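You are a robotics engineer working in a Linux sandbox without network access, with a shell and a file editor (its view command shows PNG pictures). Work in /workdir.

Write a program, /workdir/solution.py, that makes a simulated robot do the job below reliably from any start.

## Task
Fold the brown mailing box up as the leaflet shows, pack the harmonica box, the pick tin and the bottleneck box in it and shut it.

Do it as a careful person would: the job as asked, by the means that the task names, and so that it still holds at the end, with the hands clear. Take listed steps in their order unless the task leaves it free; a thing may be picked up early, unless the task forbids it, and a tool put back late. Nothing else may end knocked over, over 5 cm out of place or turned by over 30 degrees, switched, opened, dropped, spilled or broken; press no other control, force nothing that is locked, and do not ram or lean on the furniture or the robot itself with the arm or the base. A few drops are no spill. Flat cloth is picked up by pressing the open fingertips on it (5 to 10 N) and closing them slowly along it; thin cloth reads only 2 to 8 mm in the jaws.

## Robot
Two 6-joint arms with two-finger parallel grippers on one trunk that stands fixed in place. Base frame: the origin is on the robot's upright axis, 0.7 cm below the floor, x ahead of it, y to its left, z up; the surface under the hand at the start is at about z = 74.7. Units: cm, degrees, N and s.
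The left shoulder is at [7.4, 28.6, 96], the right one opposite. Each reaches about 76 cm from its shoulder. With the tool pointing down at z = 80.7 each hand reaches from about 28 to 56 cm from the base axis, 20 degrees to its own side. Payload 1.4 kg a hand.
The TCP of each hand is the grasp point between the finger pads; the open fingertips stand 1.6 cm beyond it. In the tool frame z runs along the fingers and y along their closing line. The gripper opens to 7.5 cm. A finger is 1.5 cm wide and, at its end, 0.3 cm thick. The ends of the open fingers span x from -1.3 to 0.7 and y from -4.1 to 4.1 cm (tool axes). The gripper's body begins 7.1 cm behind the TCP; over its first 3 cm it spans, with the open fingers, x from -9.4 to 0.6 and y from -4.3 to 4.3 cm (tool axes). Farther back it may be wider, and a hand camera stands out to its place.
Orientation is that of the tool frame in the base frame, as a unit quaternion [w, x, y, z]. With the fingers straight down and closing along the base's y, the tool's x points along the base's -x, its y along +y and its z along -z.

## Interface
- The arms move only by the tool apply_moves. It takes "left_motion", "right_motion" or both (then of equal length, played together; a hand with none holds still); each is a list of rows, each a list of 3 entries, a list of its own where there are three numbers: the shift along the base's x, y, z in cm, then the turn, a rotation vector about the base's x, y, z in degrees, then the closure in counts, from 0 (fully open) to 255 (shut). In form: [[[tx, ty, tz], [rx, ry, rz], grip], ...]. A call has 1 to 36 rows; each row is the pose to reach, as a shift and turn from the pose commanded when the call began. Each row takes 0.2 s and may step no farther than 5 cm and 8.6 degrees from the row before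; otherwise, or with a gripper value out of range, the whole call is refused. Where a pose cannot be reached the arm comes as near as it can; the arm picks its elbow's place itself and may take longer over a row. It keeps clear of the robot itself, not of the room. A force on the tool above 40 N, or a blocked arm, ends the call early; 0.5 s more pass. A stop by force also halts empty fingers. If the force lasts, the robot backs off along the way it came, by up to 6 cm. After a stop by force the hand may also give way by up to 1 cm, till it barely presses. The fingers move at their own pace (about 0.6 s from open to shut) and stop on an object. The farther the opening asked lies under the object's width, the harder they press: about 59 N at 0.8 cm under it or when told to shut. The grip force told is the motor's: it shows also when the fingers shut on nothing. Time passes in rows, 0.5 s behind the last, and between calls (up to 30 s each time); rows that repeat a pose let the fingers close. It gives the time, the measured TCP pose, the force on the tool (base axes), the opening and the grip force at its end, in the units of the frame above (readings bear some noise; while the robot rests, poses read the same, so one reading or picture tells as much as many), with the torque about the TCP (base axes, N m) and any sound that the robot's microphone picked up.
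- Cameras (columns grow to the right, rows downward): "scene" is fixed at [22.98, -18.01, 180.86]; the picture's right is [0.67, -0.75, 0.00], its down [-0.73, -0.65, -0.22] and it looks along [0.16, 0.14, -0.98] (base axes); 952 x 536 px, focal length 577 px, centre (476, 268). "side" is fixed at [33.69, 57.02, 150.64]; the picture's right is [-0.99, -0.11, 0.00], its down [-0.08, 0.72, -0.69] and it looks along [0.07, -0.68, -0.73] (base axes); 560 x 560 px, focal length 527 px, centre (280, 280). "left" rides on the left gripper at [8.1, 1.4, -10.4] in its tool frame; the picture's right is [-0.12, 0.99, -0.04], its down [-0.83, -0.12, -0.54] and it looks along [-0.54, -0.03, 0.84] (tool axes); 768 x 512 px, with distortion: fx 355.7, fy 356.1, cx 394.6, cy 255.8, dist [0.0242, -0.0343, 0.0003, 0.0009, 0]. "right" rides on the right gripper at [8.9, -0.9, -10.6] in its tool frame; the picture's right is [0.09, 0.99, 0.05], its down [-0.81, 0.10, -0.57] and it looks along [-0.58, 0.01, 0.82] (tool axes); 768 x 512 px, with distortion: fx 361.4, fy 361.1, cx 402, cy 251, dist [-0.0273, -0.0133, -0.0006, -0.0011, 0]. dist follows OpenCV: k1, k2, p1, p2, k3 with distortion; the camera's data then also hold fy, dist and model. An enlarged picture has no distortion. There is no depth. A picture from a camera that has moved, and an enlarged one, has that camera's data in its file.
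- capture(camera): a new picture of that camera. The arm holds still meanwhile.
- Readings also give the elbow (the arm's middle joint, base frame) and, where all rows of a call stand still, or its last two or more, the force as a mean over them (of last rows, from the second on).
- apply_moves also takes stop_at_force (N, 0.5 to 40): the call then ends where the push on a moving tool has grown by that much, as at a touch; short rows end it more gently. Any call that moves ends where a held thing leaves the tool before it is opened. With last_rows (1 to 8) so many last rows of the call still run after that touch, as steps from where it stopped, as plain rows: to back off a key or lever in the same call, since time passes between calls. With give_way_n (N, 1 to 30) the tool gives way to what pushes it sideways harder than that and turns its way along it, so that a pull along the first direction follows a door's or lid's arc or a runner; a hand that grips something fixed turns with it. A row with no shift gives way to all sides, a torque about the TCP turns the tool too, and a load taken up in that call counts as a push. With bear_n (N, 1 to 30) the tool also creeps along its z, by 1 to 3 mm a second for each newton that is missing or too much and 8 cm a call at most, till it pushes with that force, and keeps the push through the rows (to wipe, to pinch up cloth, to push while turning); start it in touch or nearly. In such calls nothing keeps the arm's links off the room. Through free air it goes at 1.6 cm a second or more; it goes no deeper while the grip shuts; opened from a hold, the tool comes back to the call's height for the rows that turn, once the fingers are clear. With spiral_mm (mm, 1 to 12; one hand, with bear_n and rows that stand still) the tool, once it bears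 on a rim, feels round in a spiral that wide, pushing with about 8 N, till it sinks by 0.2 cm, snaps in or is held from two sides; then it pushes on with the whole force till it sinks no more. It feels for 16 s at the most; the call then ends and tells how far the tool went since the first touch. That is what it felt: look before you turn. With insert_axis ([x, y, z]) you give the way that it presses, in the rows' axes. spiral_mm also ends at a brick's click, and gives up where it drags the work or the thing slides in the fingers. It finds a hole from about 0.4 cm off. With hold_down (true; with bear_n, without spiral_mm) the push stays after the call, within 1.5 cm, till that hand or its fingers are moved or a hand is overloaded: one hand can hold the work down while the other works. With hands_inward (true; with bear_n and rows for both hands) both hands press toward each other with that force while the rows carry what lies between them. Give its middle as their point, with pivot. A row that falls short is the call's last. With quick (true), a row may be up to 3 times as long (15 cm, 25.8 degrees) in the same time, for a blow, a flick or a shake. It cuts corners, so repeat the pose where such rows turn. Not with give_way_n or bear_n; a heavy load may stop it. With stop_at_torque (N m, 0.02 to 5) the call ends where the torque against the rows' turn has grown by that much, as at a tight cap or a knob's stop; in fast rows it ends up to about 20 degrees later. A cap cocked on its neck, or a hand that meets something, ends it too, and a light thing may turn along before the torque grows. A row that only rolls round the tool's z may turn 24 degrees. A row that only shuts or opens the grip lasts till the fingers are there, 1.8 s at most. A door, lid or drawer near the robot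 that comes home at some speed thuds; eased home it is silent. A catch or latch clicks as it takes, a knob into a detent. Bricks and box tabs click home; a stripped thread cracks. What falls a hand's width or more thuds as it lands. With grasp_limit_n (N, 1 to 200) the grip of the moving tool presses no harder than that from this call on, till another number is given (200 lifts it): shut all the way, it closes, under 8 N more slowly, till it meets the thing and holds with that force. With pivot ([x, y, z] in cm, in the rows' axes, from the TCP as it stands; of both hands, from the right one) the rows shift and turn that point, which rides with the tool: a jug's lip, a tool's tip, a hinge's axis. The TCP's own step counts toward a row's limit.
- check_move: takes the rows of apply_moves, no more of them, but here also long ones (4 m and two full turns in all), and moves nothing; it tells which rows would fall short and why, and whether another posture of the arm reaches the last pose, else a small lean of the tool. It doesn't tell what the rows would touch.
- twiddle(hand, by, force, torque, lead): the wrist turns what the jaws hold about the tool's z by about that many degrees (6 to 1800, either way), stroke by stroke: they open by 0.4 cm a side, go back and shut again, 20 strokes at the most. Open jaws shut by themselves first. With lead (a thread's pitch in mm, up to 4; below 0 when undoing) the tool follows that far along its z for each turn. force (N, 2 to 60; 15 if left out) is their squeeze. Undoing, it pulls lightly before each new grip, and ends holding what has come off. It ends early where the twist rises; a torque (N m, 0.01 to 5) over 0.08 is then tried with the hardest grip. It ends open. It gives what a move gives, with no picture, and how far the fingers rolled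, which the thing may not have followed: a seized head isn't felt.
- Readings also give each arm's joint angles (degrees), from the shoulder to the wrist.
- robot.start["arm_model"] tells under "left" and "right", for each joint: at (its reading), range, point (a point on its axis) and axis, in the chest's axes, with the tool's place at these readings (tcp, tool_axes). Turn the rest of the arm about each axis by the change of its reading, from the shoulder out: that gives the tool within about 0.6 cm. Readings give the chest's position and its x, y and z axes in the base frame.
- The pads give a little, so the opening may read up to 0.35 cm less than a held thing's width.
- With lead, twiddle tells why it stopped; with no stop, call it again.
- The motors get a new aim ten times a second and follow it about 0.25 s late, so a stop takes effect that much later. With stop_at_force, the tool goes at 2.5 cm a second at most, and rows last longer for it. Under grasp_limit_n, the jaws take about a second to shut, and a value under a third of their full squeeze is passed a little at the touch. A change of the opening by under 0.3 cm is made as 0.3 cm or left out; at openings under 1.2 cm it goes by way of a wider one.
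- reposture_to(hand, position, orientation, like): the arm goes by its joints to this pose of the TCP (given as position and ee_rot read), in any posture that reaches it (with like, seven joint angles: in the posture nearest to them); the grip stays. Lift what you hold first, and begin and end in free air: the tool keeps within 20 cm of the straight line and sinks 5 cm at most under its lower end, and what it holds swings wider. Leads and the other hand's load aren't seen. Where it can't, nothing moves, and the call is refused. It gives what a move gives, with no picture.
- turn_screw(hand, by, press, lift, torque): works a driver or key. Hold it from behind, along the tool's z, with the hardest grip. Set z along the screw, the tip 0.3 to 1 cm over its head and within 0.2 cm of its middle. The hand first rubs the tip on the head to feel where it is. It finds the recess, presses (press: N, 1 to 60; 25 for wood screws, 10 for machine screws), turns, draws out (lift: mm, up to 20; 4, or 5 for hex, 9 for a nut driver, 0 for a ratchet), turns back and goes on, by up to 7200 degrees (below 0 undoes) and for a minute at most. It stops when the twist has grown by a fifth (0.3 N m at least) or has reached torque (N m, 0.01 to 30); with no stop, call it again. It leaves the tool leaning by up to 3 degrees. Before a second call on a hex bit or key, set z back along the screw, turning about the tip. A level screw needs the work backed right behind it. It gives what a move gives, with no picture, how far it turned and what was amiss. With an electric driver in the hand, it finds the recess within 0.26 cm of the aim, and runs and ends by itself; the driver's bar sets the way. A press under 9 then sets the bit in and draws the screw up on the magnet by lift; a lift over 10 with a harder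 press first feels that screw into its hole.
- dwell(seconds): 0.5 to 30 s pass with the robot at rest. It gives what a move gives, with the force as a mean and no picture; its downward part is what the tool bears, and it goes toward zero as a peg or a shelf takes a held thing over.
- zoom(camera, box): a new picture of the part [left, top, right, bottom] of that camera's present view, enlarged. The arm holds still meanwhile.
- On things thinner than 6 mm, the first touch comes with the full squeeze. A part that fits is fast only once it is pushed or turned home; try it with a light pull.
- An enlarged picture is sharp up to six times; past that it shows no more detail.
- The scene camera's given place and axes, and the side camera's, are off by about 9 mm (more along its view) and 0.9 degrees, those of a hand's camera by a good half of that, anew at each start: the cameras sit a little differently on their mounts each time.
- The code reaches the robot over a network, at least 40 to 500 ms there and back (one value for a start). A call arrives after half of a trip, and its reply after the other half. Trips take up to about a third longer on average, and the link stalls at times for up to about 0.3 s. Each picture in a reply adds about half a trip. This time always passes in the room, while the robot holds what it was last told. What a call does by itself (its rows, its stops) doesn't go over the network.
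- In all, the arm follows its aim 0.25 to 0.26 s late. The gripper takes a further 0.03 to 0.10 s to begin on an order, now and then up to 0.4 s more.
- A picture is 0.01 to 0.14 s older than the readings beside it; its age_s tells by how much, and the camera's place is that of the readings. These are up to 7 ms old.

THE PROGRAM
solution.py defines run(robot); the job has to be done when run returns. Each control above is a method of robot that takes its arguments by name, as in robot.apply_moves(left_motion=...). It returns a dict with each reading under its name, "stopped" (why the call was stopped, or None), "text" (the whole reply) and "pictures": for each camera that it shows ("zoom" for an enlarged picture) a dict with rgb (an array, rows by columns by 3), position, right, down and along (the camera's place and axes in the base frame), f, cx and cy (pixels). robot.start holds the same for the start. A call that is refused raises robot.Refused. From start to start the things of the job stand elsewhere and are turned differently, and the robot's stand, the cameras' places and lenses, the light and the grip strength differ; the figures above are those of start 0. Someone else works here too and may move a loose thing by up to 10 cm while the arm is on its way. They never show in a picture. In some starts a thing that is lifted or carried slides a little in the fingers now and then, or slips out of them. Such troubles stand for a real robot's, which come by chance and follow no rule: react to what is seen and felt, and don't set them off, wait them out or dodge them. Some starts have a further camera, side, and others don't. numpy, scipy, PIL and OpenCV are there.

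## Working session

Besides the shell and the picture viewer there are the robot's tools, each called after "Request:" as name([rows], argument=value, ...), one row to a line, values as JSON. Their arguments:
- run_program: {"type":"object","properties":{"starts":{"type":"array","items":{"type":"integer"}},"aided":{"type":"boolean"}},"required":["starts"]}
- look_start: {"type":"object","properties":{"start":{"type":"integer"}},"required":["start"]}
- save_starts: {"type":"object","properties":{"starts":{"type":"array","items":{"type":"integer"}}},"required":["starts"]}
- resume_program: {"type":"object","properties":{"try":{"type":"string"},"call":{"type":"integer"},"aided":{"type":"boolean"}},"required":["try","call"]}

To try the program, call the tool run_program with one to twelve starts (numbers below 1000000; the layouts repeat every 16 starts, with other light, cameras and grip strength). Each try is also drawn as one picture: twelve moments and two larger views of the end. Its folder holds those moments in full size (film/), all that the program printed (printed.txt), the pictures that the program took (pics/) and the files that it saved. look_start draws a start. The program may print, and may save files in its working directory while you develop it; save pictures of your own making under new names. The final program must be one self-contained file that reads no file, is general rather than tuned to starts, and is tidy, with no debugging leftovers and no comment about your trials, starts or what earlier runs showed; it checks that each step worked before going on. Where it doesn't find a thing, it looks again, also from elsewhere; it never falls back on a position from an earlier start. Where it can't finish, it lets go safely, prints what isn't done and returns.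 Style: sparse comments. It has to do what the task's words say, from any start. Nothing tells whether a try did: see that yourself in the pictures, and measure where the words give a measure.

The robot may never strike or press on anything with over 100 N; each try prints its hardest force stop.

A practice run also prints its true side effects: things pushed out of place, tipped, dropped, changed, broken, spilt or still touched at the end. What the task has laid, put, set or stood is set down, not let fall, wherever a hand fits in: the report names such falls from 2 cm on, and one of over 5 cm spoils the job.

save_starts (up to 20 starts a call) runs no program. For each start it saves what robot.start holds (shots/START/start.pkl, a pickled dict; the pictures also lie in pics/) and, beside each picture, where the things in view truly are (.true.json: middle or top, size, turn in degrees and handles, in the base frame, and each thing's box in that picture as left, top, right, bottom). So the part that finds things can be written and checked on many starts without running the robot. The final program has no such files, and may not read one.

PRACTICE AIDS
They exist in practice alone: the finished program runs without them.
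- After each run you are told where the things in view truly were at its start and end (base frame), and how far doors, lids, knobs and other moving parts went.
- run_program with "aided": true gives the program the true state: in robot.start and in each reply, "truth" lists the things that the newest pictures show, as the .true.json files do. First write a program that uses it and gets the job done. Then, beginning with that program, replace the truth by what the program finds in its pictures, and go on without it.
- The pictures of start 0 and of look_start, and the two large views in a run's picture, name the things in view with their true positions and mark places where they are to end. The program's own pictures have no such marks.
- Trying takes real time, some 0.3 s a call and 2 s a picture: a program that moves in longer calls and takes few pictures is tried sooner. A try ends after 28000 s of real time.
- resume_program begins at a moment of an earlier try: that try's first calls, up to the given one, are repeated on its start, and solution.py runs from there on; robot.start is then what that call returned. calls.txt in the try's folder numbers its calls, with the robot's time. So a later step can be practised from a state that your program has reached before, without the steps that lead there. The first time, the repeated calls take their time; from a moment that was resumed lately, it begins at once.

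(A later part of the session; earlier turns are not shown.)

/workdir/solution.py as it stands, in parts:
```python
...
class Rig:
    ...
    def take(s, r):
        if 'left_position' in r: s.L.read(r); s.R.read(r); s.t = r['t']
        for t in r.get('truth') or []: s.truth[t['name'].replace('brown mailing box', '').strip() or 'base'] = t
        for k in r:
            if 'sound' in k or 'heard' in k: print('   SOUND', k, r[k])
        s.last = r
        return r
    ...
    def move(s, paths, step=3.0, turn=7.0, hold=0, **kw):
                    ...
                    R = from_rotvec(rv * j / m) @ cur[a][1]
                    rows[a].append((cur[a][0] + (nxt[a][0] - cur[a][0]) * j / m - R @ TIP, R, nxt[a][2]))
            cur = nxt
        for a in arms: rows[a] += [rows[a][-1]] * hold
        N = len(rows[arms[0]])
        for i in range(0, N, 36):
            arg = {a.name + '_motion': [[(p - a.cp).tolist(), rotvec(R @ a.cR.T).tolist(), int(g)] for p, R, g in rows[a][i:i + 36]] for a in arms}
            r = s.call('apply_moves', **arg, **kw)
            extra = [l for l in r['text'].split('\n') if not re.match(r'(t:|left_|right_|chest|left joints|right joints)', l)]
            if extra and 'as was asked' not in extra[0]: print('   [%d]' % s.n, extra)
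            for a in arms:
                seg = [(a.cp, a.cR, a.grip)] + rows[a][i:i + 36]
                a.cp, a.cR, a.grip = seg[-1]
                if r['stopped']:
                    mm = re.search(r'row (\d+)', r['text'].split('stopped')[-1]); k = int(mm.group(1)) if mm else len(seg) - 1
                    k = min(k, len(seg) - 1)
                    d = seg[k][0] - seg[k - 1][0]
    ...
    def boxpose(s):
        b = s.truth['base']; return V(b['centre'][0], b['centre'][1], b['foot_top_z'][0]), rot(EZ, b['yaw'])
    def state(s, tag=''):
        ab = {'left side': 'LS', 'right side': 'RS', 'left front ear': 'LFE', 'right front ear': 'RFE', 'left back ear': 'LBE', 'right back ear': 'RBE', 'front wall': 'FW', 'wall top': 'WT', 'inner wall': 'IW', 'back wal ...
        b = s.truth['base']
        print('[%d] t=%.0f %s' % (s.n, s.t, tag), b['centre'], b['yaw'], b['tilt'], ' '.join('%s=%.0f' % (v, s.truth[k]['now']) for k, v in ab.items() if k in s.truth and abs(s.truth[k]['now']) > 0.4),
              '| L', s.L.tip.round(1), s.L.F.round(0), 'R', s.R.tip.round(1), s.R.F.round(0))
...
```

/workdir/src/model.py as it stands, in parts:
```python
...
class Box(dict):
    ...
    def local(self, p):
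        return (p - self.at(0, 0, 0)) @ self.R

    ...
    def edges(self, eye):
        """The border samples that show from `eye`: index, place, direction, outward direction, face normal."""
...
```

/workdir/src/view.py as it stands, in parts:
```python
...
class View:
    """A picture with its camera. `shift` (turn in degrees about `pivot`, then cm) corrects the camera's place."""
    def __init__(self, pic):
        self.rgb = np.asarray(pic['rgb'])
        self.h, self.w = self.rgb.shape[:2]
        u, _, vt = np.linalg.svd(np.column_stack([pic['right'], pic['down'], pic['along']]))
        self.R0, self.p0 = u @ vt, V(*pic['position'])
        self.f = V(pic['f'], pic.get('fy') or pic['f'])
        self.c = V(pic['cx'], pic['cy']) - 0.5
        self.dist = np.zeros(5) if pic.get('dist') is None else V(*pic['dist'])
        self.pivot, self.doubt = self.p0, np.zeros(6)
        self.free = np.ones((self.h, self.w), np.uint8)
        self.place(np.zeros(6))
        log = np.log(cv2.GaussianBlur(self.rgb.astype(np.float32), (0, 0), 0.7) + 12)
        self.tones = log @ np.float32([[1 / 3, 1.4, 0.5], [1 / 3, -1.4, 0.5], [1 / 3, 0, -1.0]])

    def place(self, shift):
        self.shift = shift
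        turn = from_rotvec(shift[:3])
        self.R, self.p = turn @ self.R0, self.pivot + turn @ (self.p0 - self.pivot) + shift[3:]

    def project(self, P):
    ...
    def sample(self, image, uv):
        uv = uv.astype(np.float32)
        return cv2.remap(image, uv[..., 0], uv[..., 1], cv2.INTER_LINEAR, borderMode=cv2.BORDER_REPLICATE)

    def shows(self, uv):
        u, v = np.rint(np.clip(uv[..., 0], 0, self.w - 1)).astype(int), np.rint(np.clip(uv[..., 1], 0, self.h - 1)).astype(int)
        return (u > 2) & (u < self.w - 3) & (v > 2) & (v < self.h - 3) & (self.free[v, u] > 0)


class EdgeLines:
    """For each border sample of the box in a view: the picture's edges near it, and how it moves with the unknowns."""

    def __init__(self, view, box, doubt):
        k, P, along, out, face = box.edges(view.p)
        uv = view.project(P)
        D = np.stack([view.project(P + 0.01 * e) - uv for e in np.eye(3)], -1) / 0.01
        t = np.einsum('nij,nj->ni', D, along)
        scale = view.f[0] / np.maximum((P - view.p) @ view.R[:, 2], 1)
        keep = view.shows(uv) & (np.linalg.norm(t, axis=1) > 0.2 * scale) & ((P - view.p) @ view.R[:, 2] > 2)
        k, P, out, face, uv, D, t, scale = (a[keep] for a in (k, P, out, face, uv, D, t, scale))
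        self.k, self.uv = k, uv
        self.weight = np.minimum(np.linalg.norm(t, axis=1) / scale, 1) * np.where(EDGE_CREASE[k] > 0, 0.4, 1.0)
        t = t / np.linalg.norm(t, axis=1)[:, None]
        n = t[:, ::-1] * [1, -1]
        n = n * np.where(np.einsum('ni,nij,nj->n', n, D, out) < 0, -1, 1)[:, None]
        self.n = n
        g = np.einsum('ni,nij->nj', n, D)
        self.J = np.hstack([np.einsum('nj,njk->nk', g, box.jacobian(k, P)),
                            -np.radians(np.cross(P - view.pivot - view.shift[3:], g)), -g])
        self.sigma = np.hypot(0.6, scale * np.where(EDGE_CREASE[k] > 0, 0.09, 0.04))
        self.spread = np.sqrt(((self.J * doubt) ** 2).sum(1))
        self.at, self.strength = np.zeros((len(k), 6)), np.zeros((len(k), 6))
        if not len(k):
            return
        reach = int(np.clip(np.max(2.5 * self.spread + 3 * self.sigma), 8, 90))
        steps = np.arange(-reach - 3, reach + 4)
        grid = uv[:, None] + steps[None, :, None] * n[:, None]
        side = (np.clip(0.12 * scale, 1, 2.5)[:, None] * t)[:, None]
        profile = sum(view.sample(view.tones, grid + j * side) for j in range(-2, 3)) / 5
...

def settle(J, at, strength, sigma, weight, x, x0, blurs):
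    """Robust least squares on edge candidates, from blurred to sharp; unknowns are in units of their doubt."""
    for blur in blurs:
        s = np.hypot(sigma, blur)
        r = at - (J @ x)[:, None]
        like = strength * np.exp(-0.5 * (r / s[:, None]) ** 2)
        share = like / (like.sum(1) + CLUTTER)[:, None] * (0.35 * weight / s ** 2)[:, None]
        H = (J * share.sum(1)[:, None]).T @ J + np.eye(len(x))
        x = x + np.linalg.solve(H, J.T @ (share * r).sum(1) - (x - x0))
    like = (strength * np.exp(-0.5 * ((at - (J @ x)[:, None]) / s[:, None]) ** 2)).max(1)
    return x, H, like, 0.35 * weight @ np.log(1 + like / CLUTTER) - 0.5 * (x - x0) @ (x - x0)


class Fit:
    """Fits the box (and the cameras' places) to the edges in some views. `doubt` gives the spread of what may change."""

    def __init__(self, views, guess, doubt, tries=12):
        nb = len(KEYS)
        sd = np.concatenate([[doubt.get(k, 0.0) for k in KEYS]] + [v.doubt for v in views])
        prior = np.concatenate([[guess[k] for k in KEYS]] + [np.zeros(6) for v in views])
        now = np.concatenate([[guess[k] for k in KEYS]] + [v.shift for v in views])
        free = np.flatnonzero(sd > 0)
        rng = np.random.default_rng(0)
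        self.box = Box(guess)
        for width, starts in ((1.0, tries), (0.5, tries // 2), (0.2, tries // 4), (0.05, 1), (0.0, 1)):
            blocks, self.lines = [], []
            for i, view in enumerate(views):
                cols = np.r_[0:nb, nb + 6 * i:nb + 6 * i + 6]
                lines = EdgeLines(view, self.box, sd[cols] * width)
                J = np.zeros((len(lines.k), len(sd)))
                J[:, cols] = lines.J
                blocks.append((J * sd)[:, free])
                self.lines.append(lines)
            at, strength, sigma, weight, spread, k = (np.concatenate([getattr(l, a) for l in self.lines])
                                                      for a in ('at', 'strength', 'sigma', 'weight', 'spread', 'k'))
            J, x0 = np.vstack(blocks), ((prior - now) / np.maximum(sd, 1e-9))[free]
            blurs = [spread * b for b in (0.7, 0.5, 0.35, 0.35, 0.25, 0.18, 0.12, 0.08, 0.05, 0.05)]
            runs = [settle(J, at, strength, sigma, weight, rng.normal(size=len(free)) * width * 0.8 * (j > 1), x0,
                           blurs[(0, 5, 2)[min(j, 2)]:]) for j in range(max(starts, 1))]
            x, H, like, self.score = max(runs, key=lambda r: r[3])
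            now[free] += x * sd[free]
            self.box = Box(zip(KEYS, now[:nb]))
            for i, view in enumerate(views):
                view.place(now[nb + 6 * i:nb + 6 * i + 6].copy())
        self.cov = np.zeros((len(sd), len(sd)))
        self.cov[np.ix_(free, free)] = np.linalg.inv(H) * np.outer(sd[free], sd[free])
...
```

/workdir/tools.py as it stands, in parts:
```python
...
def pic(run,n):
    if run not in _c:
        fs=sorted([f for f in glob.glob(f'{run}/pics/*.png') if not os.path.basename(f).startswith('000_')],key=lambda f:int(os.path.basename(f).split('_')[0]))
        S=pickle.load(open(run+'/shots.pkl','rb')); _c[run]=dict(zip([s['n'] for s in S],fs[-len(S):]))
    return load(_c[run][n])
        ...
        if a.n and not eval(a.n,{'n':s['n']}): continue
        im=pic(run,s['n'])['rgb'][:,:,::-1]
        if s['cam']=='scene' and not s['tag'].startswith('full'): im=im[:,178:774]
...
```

```bash
cd /workdir; cat > src/base.py <<'EOF'
"""Folds a card mailing box from its flat blank, packs three things into it and shuts it."""
import itertools
import re

import cv2
import numpy as np
from scipy.spatial import ConvexHull
from scipy.spatial.transform import Rotation

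EX, EY, EZ = np.eye(3)


class Trouble(Exception):
    """A step that can't be finished."""


def V(*values):
    return np.array(values, float)


def unit(v):
    return np.asarray(v, float) / np.linalg.norm(v, axis=-1, keepdims=True)


def dot(a, b):
    return (a * b).sum(-1)


def sind(a):
    return np.sin(np.radians(a))


def cosd(a):
    return np.cos(np.radians(a))


def atand(y, x):
    return np.degrees(np.arctan2(y, x))


def wrap(a, period=360):
    return (a + period / 2) % period - period / 2


def from_rotvec(v):
    return Rotation.from_rotvec(np.radians(v)).as_matrix()


def rotvec(R):
    return np.degrees(Rotation.from_matrix(R).as_rotvec())


def rot(axis, degrees):
    return cv2.Rodrigues(unit(axis) * np.radians(degrees))[0]


def frame(z, x):
    z = unit(z)
    x = unit(np.asarray(x, float) - z * np.dot(x, z))
    return np.column_stack([x, np.cross(z, x), z])


DOWN = frame(-EZ, -EX)
EOF
cat > src/arm.py <<'EOF'


# ---------------------------------------------------------------- the arms
# A hand's place is always that of the middle between its fingertips.

TIP = V(-0.25, 0, 1.6)
WRIST = V(-4.4, 0, -16.67) - TIP
UPPER_ARM, FOREARM, WRIST_LINK = 26.4, 25.23, 7.4
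FULL_OPENING = 7.5


class Posture:
    """The joints of an arm whose fingertips are at `tip` with the axes `R` (both may be stacks)."""

    def __init__(self, side, tip, R):
        root = V(6, 30 * side, 96)
        wrist, z = tip + R @ WRIST, R[..., 2]
        out = unit((wrist - root) * [1, 1, 0])
        n = np.cross(EZ, out)
        d = unit(z - n * dot(z, n)[..., None])
        shoulder, knuckle = root + 2 * out, wrist - WRIST_LINK * d
        r, h = dot(knuckle - shoulder, out), (knuckle - shoulder)[..., 2]
        self.stretch = np.hypot(r, h)
        c = np.clip((self.stretch ** 2 - UPPER_ARM ** 2 - FOREARM ** 2) / (2 * UPPER_ARM * FOREARM), -1, 1)
        q2 = atand(r, h) - atand(FOREARM * np.sqrt(1 - c * c), UPPER_ARM + FOREARM * c)
        q3 = np.degrees(np.arccos(c)) + 13.76
        q4 = wrap(atand(dot(d, out), d[..., 2]) - q2 - q3)
        q5 = np.degrees(np.arcsin(dot(z, n)))
        x0 = np.cross(n, d)
        q6 = atand(dot(np.cross(x0, R[..., 0]), z), dot(x0, R[..., 0]))
        self.q = np.stack([atand(out[..., 1], out[..., 0]), q2, q3, q4, q5, q6], -1)
        elbow = shoulder + UPPER_ARM * (out * sind(q2)[..., None] + EZ * cosd(q2)[..., None])
        self.tip, self.R, self.down = tip, R, d
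        self.points, self.axes = [root, shoulder, elbow, knuckle, wrist, wrist], [EZ, n, n, n, x0, z]

    def margin(self):
        """Degrees left to the nearest end of a joint."""
        q = np.abs(self.q)
        return np.min([(50.6 - self.stretch) * 5, 170 - q[..., 2], 87 - q[..., 3], 84 - q[..., 4], 117 - q[..., 5]], 0)

    def links(self):
        """The arm above the hand as (end, end, radius)."""
        _, shoulder, elbow, knuckle, wrist, _ = self.points
        return [(shoulder, elbow, 4.5), (elbow, knuckle, 4.0), (knuckle, wrist, 3.8), (wrist, wrist - 7 * self.axes[4], 3.4)]

    def joint_effects(self):
        return np.array([np.r_[a, np.radians(np.cross(a, self.tip - p))] for a, p in zip(self.axes, self.points)]).T

    def error_terms(self):
        """How the hand's true place depends on the joints' zeros, their sag, their play and the arm's seat."""
        _, shoulder, elbow, knuckle, wrist, _ = self.points
        masses = [(1.3, (shoulder + elbow) / 2), (0.9, (elbow + knuckle) / 2),
                  (0.45, knuckle + 5 * self.down - 5 * self.axes[4]), (0.35, wrist + 3 * self.axes[5]),
                  (0.7, self.tip + self.R @ V(-3.95, 0, -9.1))]
        load = V(0, *[0.098 * sum(m * (c - self.points[j]) for m, c in masses[j - 1:]) @ np.cross(self.axes[j], EZ)
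                      for j in range(1, 6)])
        J = self.joint_effects()
        return np.hstack([J, (J * load)[:, 1:5], (J * np.tanh(load / V(1, 1, 1, 0.1, 0.05, 1)))[:, 3:5], np.eye(6)])


ARM_ERROR = np.r_[np.zeros(6), 0.03, 0.04, 0.25, 0.25, 0.22, 0.05, np.zeros(6)]
ARM_DOUBT = np.r_[0.6, 0.8, 0.6, 2.0, 1.8, 1.8, 0.03, 0.04, 0.1, 0.1, 0.08, 0.05, [0.15] * 3, [0.15] * 3]
JOINT_SCATTER = V(0.14, 0.04, 0.07, 0.12, 0.12, 0.25)


def block(xs, ys, zs):
    return list(itertools.product(xs, ys, zs))


def hand_pieces(opening, camera):
    """The hand as convex pieces, in tool axes from the fingertips: four of the fingers, then body and camera."""
    pieces = []
    for s in (1, -1):
        def ys(thickness):
            return s * opening / 2, s * (opening / 2 + thickness)
        middle = block((-5.0, 0.75), ys(1.5), [-4.9])
        pieces += [block((-0.55, 0.55), ys(0.25), [0]) + middle,
                   middle + block([-9.15], ys(2.2), [-6.3]) + block((-9.15, 0.85), ys(2.5), [-8.2])]
    wide = max(4.3, opening / 2 + 2.5)
    pieces += [block((-9.15, 0.85), (-wide, wide), (-8.0, -10.8)), block((-9.0, -1.2), (-3, 3), (-10.8, -16)),
               np.array(block((-1.5, 1.5), (-1.3, 1.3), (-1.6, 1.4))) + camera + V(0.5, 0, -0.6),
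               np.array(block((-9.5, 0), (-0.7, 0.7), (-1.2, 0))) + camera]
    return [np.array(p, float) for p in pieces]


class Arm:
    def __init__(self, name, start):
        self.name, self.side = name, 1 if name == 'left' else -1
        self.error = ARM_ERROR
        self.read(start)
        self.aim_tip, self.aim_R, self.aim_opening = self.read_tip, self.read_R, self.opening
        self.camera = self.read_R.T @ (V(*start['pictures'][name]['position']) - self.read_tip)

    def read(self, reply):
        w, x, y, z = reply[self.name + '_ee_rot']
        self.read_R = Rotation.from_quat([x, y, z, w]).as_matrix()
        self.read_tip = V(*reply[self.name + '_position']) + self.read_R @ TIP
        self.force = V(*reply.get(self.name + '_mean force', reply[self.name + '_contact_force']))
        self.opening = reply[self.name + '_grip_width']

    def shift(self, tip, R):
        return Posture(self.side, tip, R).error_terms() @ self.error

    def truly(self, tip, R):
        shift = self.shift(tip, R)
        return tip + shift[3:], from_rotvec(shift[:3]) @ R

    def as_read(self, tip, R):
        shift = self.shift(tip, R)
        shift = self.shift(tip - shift[3:], from_rotvec(-shift[:3]) @ R)
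        return tip - shift[3:], from_rotvec(-shift[:3]) @ R

    @property
    def pose(self):
        return self.truly(self.read_tip, self.read_R)

    @property
    def tip(self):
        return self.pose[0]

    @property
    def aim(self):
        return self.truly(self.aim_tip, self.aim_R) + (self.aim_opening,)
EOF
python3 - <<'EOF'
s=open('/workdir/src/view.py').read()
s=s[:s.index('class Fit:')]
s=s.replace("def __init__(self, view, box, doubt):\n        k, P","def __init__(self, view, box, basis, width):\n        k, P")
s=s.replace("-np.radians(np.cross(P - view.pivot - view.shift[3:], g)), -g])\n","-np.radians(np.cross(P - view.pivot - view.shift[3:], g)), -g]) @ basis\n")
s=s.replace("np.sqrt(((self.J * doubt) ** 2).sum(1))","np.linalg.norm(self.J, axis=1) * width")
s=s.replace("self.pivot, self.doubt = self.p0, np.zeros(6)","self.pivot = self.p0")
s+='''class Fit:
    """Fits the box and the camera's shift to a view's edges; they are `mean` + `basis` @ x, with x of spread 1."""

    def __init__(self, view, mean, basis, start=None, tries=12):
        rng = np.random.default_rng(0)
        self.x = np.zeros(basis.shape[1]) if start is None else start
        stages = [(1.0, tries), (0.5, tries // 2), (0.2, tries // 4), (0.05, 1), (0.0, 1)]
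        for width, starts in stages[0 if start is None else 2:]:
            self.put(view, mean + basis @ self.x)
            lines = EdgeLines(view, self.box, basis, width)
            blurs = [lines.spread * b for b in (0.7, 0.5, 0.35, 0.35, 0.25, 0.18, 0.12, 0.08, 0.05, 0.05)]
            runs = [settle(lines, rng.normal(size=len(self.x)) * width * 0.8 * (j > 1), -self.x,
                           blurs[(0, 5, 2)[min(j, 2)]:]) for j in range(max(starts, 1))]
            step, self.H, like, self.score = max(runs, key=lambda r: r[3])
            self.x = self.x + step
        self.put(view, mean + basis @ self.x)
        cut, panel = lines.weight * (EDGE_CREASE[lines.k] == 0), EDGE_PANEL[lines.k]
        self.support = float(cut @ like / (cut.sum() + 1e-6))
        self.seen = dict(zip(NAMES, np.bincount(panel, cut, len(NAMES))))
        self.found = dict(zip(NAMES, np.bincount(panel, cut * like, len(NAMES))))

    def put(self, view, values):
        self.box = Box(zip(KEYS, values))
        view.place(values[len(KEYS):])
'''
s=s.replace("def settle(J, at, strength, sigma, weight, x, x0, blurs):","def settle(lines, x, x0, blurs):").replace('their doubt."""\n    for blur','their doubt."""\n    J, at, strength, sigma, weight = lines.J, lines.at, lines.strength, lines.sigma, lines.weight\n    for blur')
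s=s.replace('''    def shows(self, uv):''','''    def hide(self, points, margin=0.0):
        depth = (points - self.p) @ self.R[:, 2]
        if depth.max() > 1.5:
            hull = cv2.convexHull(np.clip(self.project(points[depth > 1]), -5000, 5000).astype(np.int32))
            cv2.fillConvexPoly(self.free, hull, 0)
            cv2.polylines(self.free, [hull], True, 0, int(min(2 * margin * self.f[0] / depth.max() + 3, 400)))

    def shows(self, uv):''')
open('/workdir/src/view.py','w').write(s)
EOF
cat > src/belief.py <<'EOF'


class Belief:
    """A Kalman estimate of the box, of both arms' errors and of where the cameras truly sit."""

    def __init__(self):
        mount, stand = np.r_[[0.4] * 3, [0.4] * 3], np.r_[[1.0] * 3, [0.9] * 3]
        parts = {'box': (0, np.full(len(KEYS), 0.1)), 'left arm': (ARM_ERROR, ARM_DOUBT), 'right arm': (ARM_ERROR, ARM_DOUBT),
                 'left': (0, mount), 'right': (0, mount), 'scene': (0, stand), 'side': (0, stand)}
        ends = np.cumsum([len(doubt) for _, doubt in parts.values()])
        self.part = {name: slice(end - len(parts[name][1]), end) for name, end in zip(parts, ends)}
        self.x = np.concatenate([mean + 0 * doubt for mean, doubt in parts.values()])
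        self.C = np.diag(np.concatenate([doubt for _, doubt in parts.values()]) ** 2)

    @property
    def box(self):
        return Box(zip(KEYS, self.x))

    def doubt(self, key):
        return np.sqrt(self.C.diagonal()[KEYS.index(key)])

    def expect(self, key, value, doubt):
        i = KEYS.index(key)
        self.C[i, :] = self.C[:, i] = 0
        self.x[i], self.C[i, i] = value, doubt ** 2

    def loosen(self, keys, doubt):
        for i in map(KEYS.index, keys):
            self.C[i, i] += doubt ** 2

    def measure(self, A, values, noise):
        gain = self.C @ A.T @ np.linalg.inv(A @ self.C @ A.T + noise ** 2 * np.eye(len(A)))
        self.x += gain @ (values - A @ self.x)
        self.C -= gain @ A @ self.C

    def prior(self, view):
        """Mean and basis of the box and the view's shift, and how the whole estimate follows them."""
        M = np.vstack([np.eye(len(self.x))[self.part['box']], view.terms])
        cov = M @ self.C @ M.T
        cov[-6:, -6:] += view.scatter
        basis = np.linalg.cholesky(cov + 1e-8 * np.eye(len(cov)))
        return M @ self.x, basis, np.linalg.solve(basis, M @ self.C).T

    def absorb(self, view, guesses=(), least=0.35):
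        """Takes in a view of the box; `guesses` are other states to start the search from."""
        mean, basis, follow = self.prior(view)
        fits = [Fit(view, mean, basis)]
        for guess in guesses:
            rows = [KEYS.index(k) for k in guess]
            start = np.linalg.lstsq(basis[rows], V(*guess.values()) - mean[rows], rcond=None)[0]
            fits.append(Fit(view, mean, basis, start))
        fit = max(fits, key=lambda f: f.score)
        fit.good = fit.support > least and sum(fit.found.values()) > 15
        if fit.good:
            self.x += follow @ fit.x
            self.C -= follow @ (np.eye(len(mean)) - np.linalg.inv(fit.H)) @ follow.T
        view.place((mean + basis @ fit.x * fit.good)[len(KEYS):])
        return fit
EOF
cat > src/rig.py <<'EOF'


# ---------------------------------------------------------------- the robot

def find_fingertip(view, tip, R, y):
    """The picture point of the fingertip's corner that is expected at `y` along the closing line, or None."""
    centre = view.project(tip + R @ V(0.55, y, 0))
    up = unit(centre - view.project(tip + R @ V(0.6, y + 0.05 * np.sign(y), -1)))
    right, k, step = V(-up[1], up[0]), view.f[0] / np.linalg.norm(tip - view.p), 0.02
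    a, b = np.arange(-1.8, 1.8, step), np.arange(1.8, -3, -step)
    red = view.sample(view.rgb, centre + k * (a[None, :, None] * right + b[:, None, None] * up)).max(2)
    dark = cv2.threshold(red, 0, 1, cv2.THRESH_BINARY_INV + cv2.THRESH_OTSU)[1]
    count, labels, stats, _ = cv2.connectedComponentsWithStats(dark)
    if count < 2:
        return None
    i = 1 + np.argmax(stats[1:, cv2.CC_STAT_AREA])
    finger, top = labels == i, stats[i, cv2.CC_STAT_TOP]
    if not 3 < top < len(b) - 55 or finger[top + 10].sum() * step > 0.75 or finger[top + 50].sum() * step > 1.6:
        return None
    return centre + k * ((a[0] + np.flatnonzero(finger[top + 4]).mean() * step) * right + (b[top] + step / 2) * up)


class Rig:
    def __init__(self, robot):
        self.robot = robot
        self.left, self.right = self.arms = [Arm(name, robot.start) for name in ('left', 'right')]
        self.fixed = {name: View(pic) for name, pic in robot.start['pictures'].items() if name in ('scene', 'side')}
        self.belief = Belief()
        for arm in self.arms:
            arm.error = self.belief.x[self.belief.part[arm.name + ' arm']]

    @property
    def box(self):
        return self.belief.box

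    def other(self, arm):
        return self.right if arm is self.left else self.left

    def call(self, control, **arguments):
        reply = getattr(self.robot, control)(**arguments)
        if 'left_position' in reply:
            for arm in self.arms:
                arm.read(reply)
        return reply

    def move(self, paths, step=3.0, turn=7.0, rest=0, **options):
        """Takes the hands through waypoints (tip, axes, opening) together; what is left out or None stays."""
        now, rows = {arm: arm.aim for arm in paths}, {arm: [] for arm in paths}
        for i in range(max(map(len, paths.values()))):
            goal = {arm: tuple(old if new is None else new for new, old in
                               itertools.zip_longest(path[min(i, len(path) - 1)], now[arm])) for arm, path in paths.items()}
            turns = {arm: rotvec(goal[arm][1] @ now[arm][1].T) for arm in paths}
            count = int(np.ceil(max(max(np.linalg.norm(goal[arm][0] - now[arm][0]) / step,
                                        np.linalg.norm(turns[arm]) / turn, 0.5) for arm in paths) - 0.01))
            for arm, j in itertools.product(paths, range(1, count + 1)):
                tip = now[arm][0] + (goal[arm][0] - now[arm][0]) * j / count
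                rows[arm].append(arm.as_read(tip, from_rotvec(turns[arm] * j / count) @ now[arm][1]) + (goal[arm][2],))
            now = goal
        for arm in paths:
            rows[arm] += rows[arm][-1:] * rest
        return all(self.play({arm: r[i:i + 36] for arm, r in rows.items()}, options)
                   for i in range(0, len(rows[next(iter(paths))]), 36))

    def play(self, rows, options):
        motions = {arm.name + '_motion': [
            [(tip - R @ TIP - arm.aim_tip + arm.aim_R @ TIP).tolist(), rotvec(R @ arm.aim_R.T).tolist(),
             int(np.clip(round(255 * (1 - opening / FULL_OPENING)), 0, 255))] for tip, R, opening in r] for arm, r in rows.items()}
        reply = self.call('apply_moves', **motions, **options)
        ended = reply['stopped'] or re.search(r'out of reach|stopped in row|short by', reply['text'])
        row = re.search(r'row (\d+)', reply['text'])
        for arm, r in rows.items():
            arm.aim_tip, arm.aim_R, arm.aim_opening = r[min(int(row.group(1)), len(r)) - 1 if ended and row else -1]
            if ended:
                arm.aim_tip, arm.aim_R = arm.read_tip, arm.read_R
        return not ended

    def go(self, arm, tip=None, R=None, opening=None, **options):
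        return self.move({arm: [(tip, R, opening)]}, **options)

    def home_in(self, arm, tip, within=0.12, axes=np.eye(3), tries=3, most=1.5):
        """Makes up for the soft joints, along the given axes, till the hand is where it should be."""
        for _ in range(tries):
            miss = (tip - arm.tip) @ np.transpose(axes) @ axes
            size = np.linalg.norm(miss)
            if size < within:
                return True
            self.go(arm, arm.aim[0] + miss * min(1, most / size))
        return False

    def view(self, camera, centre=None, size=None):
        """A new picture, enlarged to `size` cm around `centre` if that is given, placed by the present estimate."""
        arm = {'left': self.left, 'right': self.right}.get(camera)
        if centre is None:
            view = View(self.call('capture', camera=camera)['pictures'][camera])
        else:
            whole = self.view(camera) if arm else self.fixed[camera]
            if not arm:
                whole.place(self.belief.x[self.belief.part[camera]].copy())
            half = min(whole.f[0] * size / 2 / np.linalg.norm(centre - whole.p), whole.h / 2 - 1)
            middle = np.clip(whole.project(centre), half, V(whole.w, whole.h) - half)
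            part = [int(v) for v in (*(middle - half), *(middle + half))]
            view = View(self.call('zoom', camera=camera, box=part)['pictures']['zoom'])
        return self.placed(view, camera)

    def placed(self, view, camera):
        arm = {'left': self.left, 'right': self.right}.get(camera)
        part = self.belief.part
        view.terms = np.zeros((6, len(self.belief.x)))
        if arm:
            posture = Posture(arm.side, arm.read_tip, arm.read_R)
            J = posture.joint_effects() * JOINT_SCATTER
            view.pivot, view.scatter = arm.read_tip, J @ J.T + np.diag(np.repeat([0.1, 0.04], 3) ** 2)
            view.terms[:, part[camera + ' arm']] = posture.error_terms()
            view.terms[:, part[camera]] = np.kron(np.eye(2), arm.read_R)
        else:
            view.terms[:, part[camera]] = np.eye(6)
            view.scatter = np.diag(np.repeat([0.015, 0.03], 3) ** 2)
        view.place(view.terms @ self.belief.x)
        for each in self.arms:
            tip, R = each.pose
            for piece in hand_pieces(each.opening, each.camera)[:6 if each is arm else None]:
                view.hide(tip + piece @ R.T, 0.25 if each is arm else 0.6)
            for a, b, radius in Posture(each.side, tip, R).links() if each is not arm else []:
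                view.hide(np.linspace(a, b, 6), radius + 0.5)
        return view

    def look(self, camera, guesses=(), centre=None, size=None):
        self.last_view = self.view(camera, centre, size)
        return self.belief.absorb(self.last_view, guesses)

    def sight_fingers(self, arm):
        """Learns from the fingertips in a hand's picture how its camera sits on the hand."""
        view = self.view(arm.name, arm.tip, 10)
        view.place(np.zeros(6))
        ys = [0.0] if arm.opening < 0.3 else [s * (arm.opening / 2 + 0.12) for s in (1, -1)]
        found = [find_fingertip(view, arm.read_tip, arm.read_R, y) for y in ys]
        if any(uv is None for uv in found):
            return False
        corners = arm.read_tip + np.array([(0.55, y, 0) for y in ys]) @ arm.read_R.T
        expected = view.project(corners)
        A = np.zeros((expected.size, len(self.belief.x)))
        for j, nudge in enumerate(np.kron(np.eye(2), arm.read_R).T):
            view.place(0.05 * nudge)
            A[:, self.belief.part[arm.name].start + j] = (view.project(corners) - expected).ravel() / 0.05
        self.belief.measure(A, (np.array(found) - expected).ravel(), 0.003 * view.f[0])
        return True
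EOF
cat > src/devrig.py <<'EOF'


import pickle, time, base64, zlib
np.set_printoptions(suppress=True, precision=2, linewidth=220)
TR={'left side':'side-','right side':'side+','left front ear':'front ear-','right front ear':'front ear+','left back ear':'back ear-','right back ear':'back ear+','front wall':'front','wall top':'top','inner wall':'inner','back wall':'back','lid':'lid','left lid wing':'wing-','right lid wing':'wing+','lid flap':'flap'}
AB={'side-':'S-','side+':'S+','front ear-':'FE-','front ear+':'FE+','back ear-':'BE-','back ear+':'BE+','front':'F','top':'T','inner':'I','back':'B','lid':'L','wing-':'W-','wing+':'W+','flap':'FL'}
def truebox(T):
    b=T['base']; B=Box(x=b['centre'][0],y=b['centre'][1],z=(b['centre'][2]+sum(b['foot_top_z']))/3-0.15,yaw=b['yaw'])
    for k,v in TR.items():
        if k in T: B[v]=T[k]['now']
    return B
def draw(view,box,col=(0,255,0),im=None,r=20):
    if im is None: im=view.rgb[:,:,::-1].copy()
    k,P,*_=box.edges(view.p); UV=view.project(P)
    for kk,uv,ok in zip(k,UV,view.shows(UV)):
        if ok: cv2.circle(im,(int(uv[0]*16),int(uv[1]*16)),r,col if not EDGE_CREASE[kk] else (255,128,0),-1,cv2.LINE_AA,4)
    return im
SAVED=None
class Dev:
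    quiet=False
    def __init__(self, robot):
        self.truth={}; self.n=0; self.shots=[]; self.t=0; self.tag=''; self.fresh=set()
        if SAVED is None:
            super().__init__(robot)
        else:
            d=pickle.loads(zlib.decompress(base64.b64decode(SAVED)))
            def make(cls,v):
                o=cls.__new__(cls); o.__dict__.update(v); return o
            self.robot=robot; self.belief=make(Belief,d.pop('belief'))
            self.left,self.right=self.arms=[make(Arm,a) for a in d.pop('arms')]
            self.fixed={k:make(View,v) for k,v in d.pop('fixed').items()}
            self.__dict__.update(d)
            for a in self.arms: a.error=self.belief.x[self.belief.part[a.name+' arm']]
        self.take(robot.start)
    def mark(self,name):
        self.call('dwell',seconds=0.5)
        d={k:v for k,v in self.__dict__.items() if k not in('robot','left','right','shots','last_view','reply')}
        d['belief']=self.belief.__dict__; d['arms']=[a.__dict__ for a in self.arms]
        d['fixed']={k:{a:b for a,b in v.__dict__.items() if a not in('rgb','tones','free')} for k,v in self.fixed.items()}
        open('mark_%s.txt'%name,'w').write(base64.b64encode(zlib.compress(pickle.dumps(d))).decode())
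        self.log('MARK',name,self.n)
    def log(self,*a):
        with open('log.txt','a') as f: print(*a,file=f)
    def take(self,r):
        self.t=r.get('t',self.t); self.reply=r; self.fresh=set()
        for t in r.get('truth') or []:
            k=t['name'].replace('brown mailing box','').strip() or 'base'; self.truth[k]=t; self.fresh.add(TR.get(k,k))
    def call(self,control,**kw):
        self.n+=1
        r=super().call(control,**kw); self.take(r)
        if control not in('zoom','capture','check_move'):
            extra=[l for l in r['text'].split('\n') if not re.match(r'(t:|left_|right_|chest|left joints|right joints)',l)]
            if extra: self.log('   !! [%d]'%self.n,r['stopped'],extra)
        return r
    def keep(self,view,cam,box=None):
        name='v%04d'%self.n
        cv2.imwrite(name+'.jpg',view.rgb[:,:,::-1] if box is None else draw(view,box),[1,85])
        self.shots.append(dict(n=self.n,cam=cam,tag=self.tag))
        pickle.dump(self.shots,open('shots.pkl','wb'))
    def look(self,camera,*a,**kw):
        before=(self.belief.x.copy(),self.belief.C.astype(np.float64))
        fit=super().look(camera,*a,**kw)
        v=self.last_view
        self.keep(v,camera,self.box)
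        d={a:b for a,b in v.__dict__.items() if a not in('rgb','tones','free')}
        pickle.dump(dict(view=d,rgb=cv2.imencode('.jpg',v.rgb,[1,97,cv2.IMWRITE_JPEG_SAMPLING_FACTOR,0x111111])[1],free=cv2.imencode('.png',v.free)[1],before=before,truth=self.truth,fresh=self.fresh,a=a,kw=kw,cam=camera,tag=self.tag),open('f%04d.pkl'%self.n,'wb'))
        self.state('%s sup %.2f%s'%(camera[0],fit.support,'' if fit.good else ' BAD'))
        return fit
    def snap(self,tag=None,cam='scene',size=36,at=(0,0,3)):
        if tag is not None: self.tag=tag
        v=self.view(cam,*((self.box.at(*at),size) if cam in('scene','side') else ()))
        self.keep(v,cam); self.state('snap')
    def state(self,note=''):
        b=self.box; s=''
        if 'base' in self.truth:
            T=truebox(self.truth); tl=self.truth['base']['tilt']
            s='box %.1f %.1f %.0f%s (%+.1f %+.1f %+.1f %+.0f) '%(T['x'],T['y'],T['yaw'],' TILT%d'%tl if tl else '',b['x']-T['x'],b['y']-T['y'],b['z']-T['z'],wrap(b['yaw']-T['yaw']))
            s+=' '.join('%s=%.0f%s%s'%(AB[k],T[k],'' if k in self.fresh else '?','(%.0f)'%b[k] if abs(b[k]-T[k])>3 and note[1:5]==' sup' else '') for k in AB if abs(T[k])>0.6 or abs(b[k])>3)
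        else:
            s='est %.1f %.1f %.2f %.0f '%(b['x'],b['y'],b['z'],b['yaw'])+' '.join('%s=%.0f'%(AB[k],b[k]) for k in AB if abs(b[k])>2)
        f=lambda v,d:'['+' '.join('%.*f'%(d,x) for x in v)+']'
        self.log('[%d] %s %s:'%(self.n,self.tag,note),s,*['| %s%s F%s'%(a.name[0].upper(),f(b.local(a.tip),1),f(a.force@b.R,0)) for a in self.arms if np.linalg.norm(b.local(a.tip)-V(0,5,0))<33])
    def adopt(self,keys=None,doubt=1.0):
        T=truebox(self.truth)
        for k in keys or [k for k in NAMES[1:] if k in self.fresh]: self.belief.expect(k,T[k],doubt)
EOF
cat > mk.py <<'EOF'
import sys,glob,os,re,py_compile
args=sys.argv[1:]; mark=None
if '-m' in args:
    i=args.index('-m'); mark=args[i+1]; del args[i:i+2]
parts=['base','model','arm','view','belief','rig']+[p for p in ('plan','find','job') if os.path.exists(f'/workdir/src/{p}.py')]+['devrig']
s=''.join(open(f'/workdir/src/{p}.py').read() for p in parts)
if mark:
    run,name=mark.split(':'); d=glob.glob(f'/workdir/runs/{run}*')[0]
    s+='SAVED=%r\nSTAGE=%r\n'%(open(f'{d}/mark_{name}.txt').read(),name)
    print(d,re.search(r'MARK %s (\d+)'%name,open(d+'/log.txt').read()).group(0))
else: s+='STAGE=None\n'
for a in args: s+=open(a).read() if os.path.exists(a) else a+'\n'
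open('/workdir/solution.py','w').write(s); py_compile.compile('/workdir/solution.py',doraise=True)
EOF
cat > dev.py <<'EOF'
import sys,os; sys.path.insert(0,'/workdir')
from tools import *
for f in ['base','model','arm','view','belief','rig','plan','find','job','devrig']:
    if os.path.exists(f'/workdir/src/{f}.py'): exec(compile(open(f'/workdir/src/{f}.py').read(),f'/workdir/src/{f}.py','exec'))
EOF
python3 - <<'EOF'
s=open('/workdir/tools.py').read()
s=s.replace("im=pic(run,s['n'])['rgb'][:,:,::-1]","im=cv2.imread(run+'/v%04d.jpg'%s['n'])")
open('/workdir/tools.py','w').write(s)
EOF
cat > lg <<'EOF'
#!/bin/bash
cd /workdir; if [ -n "$1" ]; then d=$(ls -d runs/$1* | head -1); else d=$(ls -dt runs/* | head -1); fi; echo $d; cat $d/log.txt
EOF
chmod +x lg
cat > exp/common.py <<'EOF'
class G(Dev,Rig): pass
def boot(g):
    T=truebox(g.truth); L,R=g.arms
    for k,d in (('x',.05),('y',.05),('z',.05),('yaw',.5)): g.belief.expect(k,T[k],d)
    b=g.box; c=b.at(0,3,0)
    for a in (L,R):
        o=g.other(a)
        g.go(o,V(28,36*o.side,96),DOWN,step=4.5)
        head=unit((c-V(6,30*a.side,0))*[1,1,0])
        for i,(t,yaw,h) in enumerate(((0.3,0,12),(0.3,60,9),(0.7,-50,6))):
            Rm=frame(head*t-EZ,rot(EZ,yaw)@-head); p=c+EZ*h
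            while Posture(a.side,p,Rm).margin()<6: p=p-head
            g.go(a,p,Rm,7.5 if i==0 else 0,step=4.5,rest=1); g.tag='cal'
            if i<2: g.log('fingers',g.sight_fingers(a),g.belief.x[g.belief.part[a.name]])
            g.look(a.name)
    g.go(R,V(28,-36,96),DOWN,step=4.5)
    g.look('scene',centre=c,size=56); g.look('side',centre=c,size=56)
    g.log(g.belief.x[18:])
    g.mark('boot')
EOF
cat > exp/e4.py <<'EOF'
def run(robot):
    g=G(robot); L,R=g.arms
    boot(g)
    b=g.box; P=b.at; O=lambda z,x: b.R@frame(z,x)
    RL=O(V(0.2,-0.3,-1),V(-1,0,0))
    g.move({L:[(P(0,4,12),RL),(P(0,4,1.5),)]})
    g.look('left')
    for z in (0.8,0.5,0.2,-0.1,-0.5,-1,-2,-3,-1,0,0.5,1):
        g.go(L,P(0,4,z),rest=2); g.state('z %.1f'%z)
        if z in(-0.5,-3): g.belief2=0; v=g.view('left'); m,B,_=g.belief.prior(v); f=Fit(v,m,B); g.log('   extra shift',v.shift-m[-6:])
    RR=O(V(0.2,0.4,-1),V(-1,0,0))
    g.move({L:[(P(0,20,4),RL),(P(0,20,-1),)],R:[(P(0,-6,4),RR),(P(0,-6,-1),)]},step=2,rest=2); g.snap('pressed')
    T=Box(b,x=36,y=6,yaw=0)
    g.move({L:[(T.at(0,20,-1),T.R@b.R.T@RL)],R:[(T.at(0,-6,-1),T.R@b.R.T@RR)]},step=1,rest=2); g.snap('dragged')
    g.move({a:[(a.tip+EZ*0.3,),(a.tip+EZ*8,)] for a in g.arms}); g.snap('up')
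    g.adopt(['x','y'],0.1); g.adopt(['yaw'],1); g.look('left'); g.look('right')
    g.mark('placed')
EOF
python3 mk.py exp/common.py exp/e4.py
```

```text
(no output)
```

Request:
run_program(starts=[4], aided=true)

```text
start 4: the program ran to its end; ended at 75 s after 51 calls; force stops 0; side effects: none; picture: runs/008_start4/film.png
truly, at the start (base frame, cm): brown mailing box middle [43.3, 5.6, 73.6], turned -5.0 degrees; harmonica box middle [54.2, -22.6, 75.6], turned -37.0 degrees; brown mailing box inside top [43.3, 5.8, 73.8], turned -5.0 degrees; pick tin middle [53.0, -32.1, 75.4], turned 121.0 degrees; bottleneck box middle [48.2, -37.4, 75.8], turned 154.0 degrees; brown mailing box left side middle [32.1, 6.5, 73.6], turned to 0.0 degrees (shut 90.0, open 0.0); brown mailing box left front ear middle [31.1, -5.2, 73.6], turned to -0.0 degrees (shut 90.0, open 0.0); brown mailing box front wall middle [42.3, -6.1, 73.6], turned to -0.0 degrees (shut 90.0, open 0.0); brown mailing box left back ear middle [33.1, 18.2, 73.6], turned to 0.0 degrees (shut 90.0, open 0.0); brown mailing box wall top middle [42.1, -8.9, 73.6], turned to -0.0 degrees (shut 90.0, open 0.0); brown mailing box inner wall middle [41.8, -11.8, 73.6], turned to -0.0 degrees (shut 90.0, open 0.0); brown mailing box back wall middle [44.2, 17.3, 73.6], turned to -0.0 degrees (shut 90.0, open 0.0); brown mailing box right side middle [54.4, 4.7, 73.6], turned to 0.0 degrees (shut 90.0, open 0.0); brown mailing box right front ear middle [53.5, -7.0, 73.6], turned to -0.0 degrees (shut 90.0, open 0.0); brown mailing box left lid wing middle [35.0, 29.6, 73.6], turned to 0.0 degrees (shut 90.0, open 0.0); order board middle [53.0, -30.1, 73.9], turned -13.0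 degrees
truly, at the end (base frame, cm): brown mailing box middle [40.1, 6.5, 73.6], turned -8.0 degrees; harmonica box middle [54.2, -22.6, 75.6], turned -37.0 degrees; brown mailing box inside top [40.1, 6.7, 73.8], turned -8.0 degrees; pick tin middle [53.0, -32.1, 75.4], turned 121.0 degrees; bottleneck box middle [48.2, -37.4, 75.8], turned 154.0 degrees; brown mailing box left lid wing middle [33.3, 31.0, 73.6], turned to 0.0 degrees (shut 90.0, open 0.0); brown mailing box front wall middle [38.5, -5.1, 73.6], turned to 0.0 degrees (shut 90.0, open 0.0); brown mailing box left back ear middle [30.7, 19.6, 73.6], turned to 0.0 degrees (shut 90.0, open 0.0); brown mailing box wall top middle [38.1, -8.0, 73.6], turned to -0.0 degrees (shut 90.0, open 0.0); brown mailing box lid middle [43.3, 29.2, 73.6], turned to 0.0 degrees (shut 90.0, open 0.0); brown mailing box back wall middle [41.8, 18.1, 73.6], turned to -0.0 degrees (shut 90.0, open 0.0); brown mailing box inner wall middle [37.7, -10.8, 73.6], turned to -0.0 degrees (shut 90.0, open 0.0); brown mailing box left front ear middle [27.4, -3.5, 73.6], turned to 0.0 degrees (shut 90.0, open 0.0); brown mailing box left side middle [29.0, 8.1, 73.6], turned to 0.0 degrees (shut 90.0, open 0.0); brown mailing box right front ear middle [49.6, -6.7, 73.6], turned to 0.0 degrees (shut 90.0, open 0.0); brown mailing box right side middle [51.2, 4.9, 73.6], turned to 0.0 degrees (shut 90.0, open 0.0)
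truly, parts that move: brown mailing box left side turns from 90 (shut) to 0 (open) degrees: 0 at the start, 0 to 0 on the way, 0 at the end; brown mailing box left front ear turns from 90 (shut) to 0 (open) degrees: -0 at the start, -0 to -0 on the way, 0 at the end; brown mailing box front wall turns from 90 (shut) to 0 (open) degrees: -0 at the start, -0 to -0 on the way, 0 at the end; brown mailing box left back ear turns from 90 (shut) to 0 (open) degrees: 0 at the start, 0 to 0 on the way, 0 at the end; brown mailing box wall top turns from 90 (shut) to 0 (open) degrees: -0 at the start, -0 to -0 on the way, -0 at the end; brown mailing box inner wall turns from 90 (shut) to 0 (open) degrees: -0 at the start, -0 to -0 on the way, -0 at the end; brown mailing box back wall turns from 90 (shut) to 0 (open) degrees: -0 at the start, -0 to -0 on the way, -0 at the end; brown mailing box right side turns from 90 (shut) to 0 (open) degrees: 0 at the start, 0 to 0 on the way, 0 at the end
```

```bash
cd /workdir; ./lg
```

```text
runs/008_start4
fingers True [-0.19  0.02  0.32  0.73 -0.14 -1.81]
[5] cal l sup 0.77: box 43.3 5.6 -5 (-0.0 +0.0 +0.0 +1)  | L[2.1 3.2 10.6] F[-3 2 -0]
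fingers True [ 0.67  1.12  0.84  0.59  0.09 -1.66]
[9] cal l sup 0.33 BAD: box 43.3 5.6 -5 (-0.0 +0.0 +0.0 +0)  | L[-0.1 2.8 8.9] F[7 -3 -1]
[11] cal l sup 0.62: box 43.3 5.6 -5 (-0.1 +0.0 +0.0 +1)  | L[0.4 3.1 5.5] F[1 -1 -1]
fingers True [-0.02  0.    0.04 -0.13 -0.39 -0.04]
[16] cal r sup 0.81: box 43.3 5.6 -5 (-0.1 +0.0 +0.0 +1)  | R[-1.0 0.5 11.8] F[-1 -2 -1]
fingers True [-0.04  0.36  0.02 -0.16 -0.39 -0.03]
[20] cal r sup 0.83: box 43.3 5.6 -5 (-0.1 +0.0 +0.0 +1)  | R[0.2 2.7 8.4] F[2 4 -0]
[22] cal r sup 0.84: box 43.3 5.6 -5 (-0.1 +0.0 +0.0 +0)  | R[-0.1 3.1 5.5] F[0 -2 -1]
[24] cal s sup 0.76: box 43.3 5.6 -5 (-0.1 +0.0 +0.0 +1) 
[25] cal s sup 0.77: box 43.3 5.6 -5 (-0.1 -0.0 +0.0 +0) 
[ 1.4   3.38 -2.06 -0.81  1.84  1.66  0.05 -0.01  0.24  0.25  0.22  0.06  0.05  0.12 -0.03  0.56 -0.14 -0.23 -0.46  0.5  -0.78  2.57  1.07 -1.23  0.04  0.02  0.25  0.25  0.22  0.04 -0.03  0.03  0.04  0.2   0.1  -0.02
  0.36  0.31  0.74  0.55  0.09 -1.59 -0.1   0.16 -0.03 -0.1  -0.38 -0.08  1.23  0.06 -1.    0.66  0.87  1.58  0.02  0.05 -0.05 -0.43  0.46  0.29]
MARK boot 26
[28] cal l sup 0.78: box 43.3 5.6 -5 (-0.1 -0.0 +0.0 +1)  | L[0.4 4.1 1.8] F[3 -1 -0]
[29] cal z 0.8: box 43.3 5.6 -5 (-0.1 -0.0 +0.0 +1)  | L[0.2 4.1 1.0] F[0 0 1]
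[30] cal z 0.5: box 43.3 5.6 -5 (-0.1 -0.0 +0.0 +1)  | L[0.2 4.1 0.8] F[-1 0 2]
[31] cal z 0.2: box 43.3 5.6 -5 (-0.1 -0.0 +0.0 +1)  | L[0.3 4.1 0.5] F[-0 0 2]
[32] cal z -0.1: box 43.3 5.6 -5 (-0.1 -0.0 +0.0 +1)  | L[0.2 4.1 0.2] F[-1 1 2]
[33] cal z -0.5: box 43.3 5.6 -5 (-0.1 -0.0 +0.0 +1)  | L[0.2 4.1 -0.4] F[-1 1 1]
   extra shift [ 0.16 -0.02  0.24  0.2   0.06  0.03]
[35] cal z -1.0: box 43.3 5.6 -5 (-0.1 -0.0 +0.0 +1)  | L[0.2 4.0 -0.7] F[-0 0 1]
[36] cal z -2.0: box 43.3 5.6 -5 (-0.1 -0.0 +0.0 +1)  | L[0.2 4.0 -1.4] F[1 -0 4]
[37] cal z -3.0: box 43.3 5.6 -5 (-0.1 -0.0 +0.0 +1)  | L[0.2 4.0 -1.5] F[-5 3 10]
   extra shift [ 0.18 -0.32  0.28  0.07  0.01  0.14]
[39] cal z -1.0: box 43.3 5.6 -5 (-0.1 -0.0 +0.0 +1)  | L[0.0 4.0 -1.3] F[3 -1 -2]
[40] cal z 0.0: box 43.3 5.6 -5 (-0.1 -0.0 +0.0 +1)  | L[-0.1 4.1 -0.4] F[0 -0 -2]
[41] cal z 0.5: box 43.3 5.6 -5 (-0.1 -0.0 +0.0 +1)  | L[-0.0 4.1 0.2] F[2 -1 -3]
[42] cal z 1.0: box 43.3 5.6 -5 (-0.1 -0.0 +0.0 +1)  | L[-0.1 4.1 0.5] F[1 -0 -2]
[44] pressed snap: box 43.3 5.7 -5 (-0.1 -0.1 +0.0 +1)  | L[0.2 20.0 -0.6] F[0 0 2] | R[0.4 -5.8 0.1] F[-1 -2 4]
[46] dragged snap: box 40.1 6.5 -8 (+3.1 -0.9 +0.0 +4)  | L[-7.7 19.8 -0.9] F[4 1 -1] | R[-4.6 -5.0 0.3] F[4 1 1]
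[48] up snap: box 40.1 6.5 -8 (+3.1 -0.9 +0.0 +4)  | L[-7.9 19.7 6.8] F[-2 -1 -0] | R[-4.6 -5.2 8.0] F[1 0 -3]
[49] up l sup 0.78: box 40.1 6.5 -8 (-0.1 +0.2 +0.1 +0)  | L[-6.1 18.3 6.5] F[-2 -1 -0] | R[-1.0 -6.2 8.0] F[1 0 -3]
[50] up r sup 0.82: box 40.1 6.5 -8 (-0.1 +0.1 +0.1 +0)  | L[-6.1 18.4 6.6] F[-2 -1 -0] | R[-1.0 -6.0 8.0] F[1 0 -3]
MARK placed 51
```

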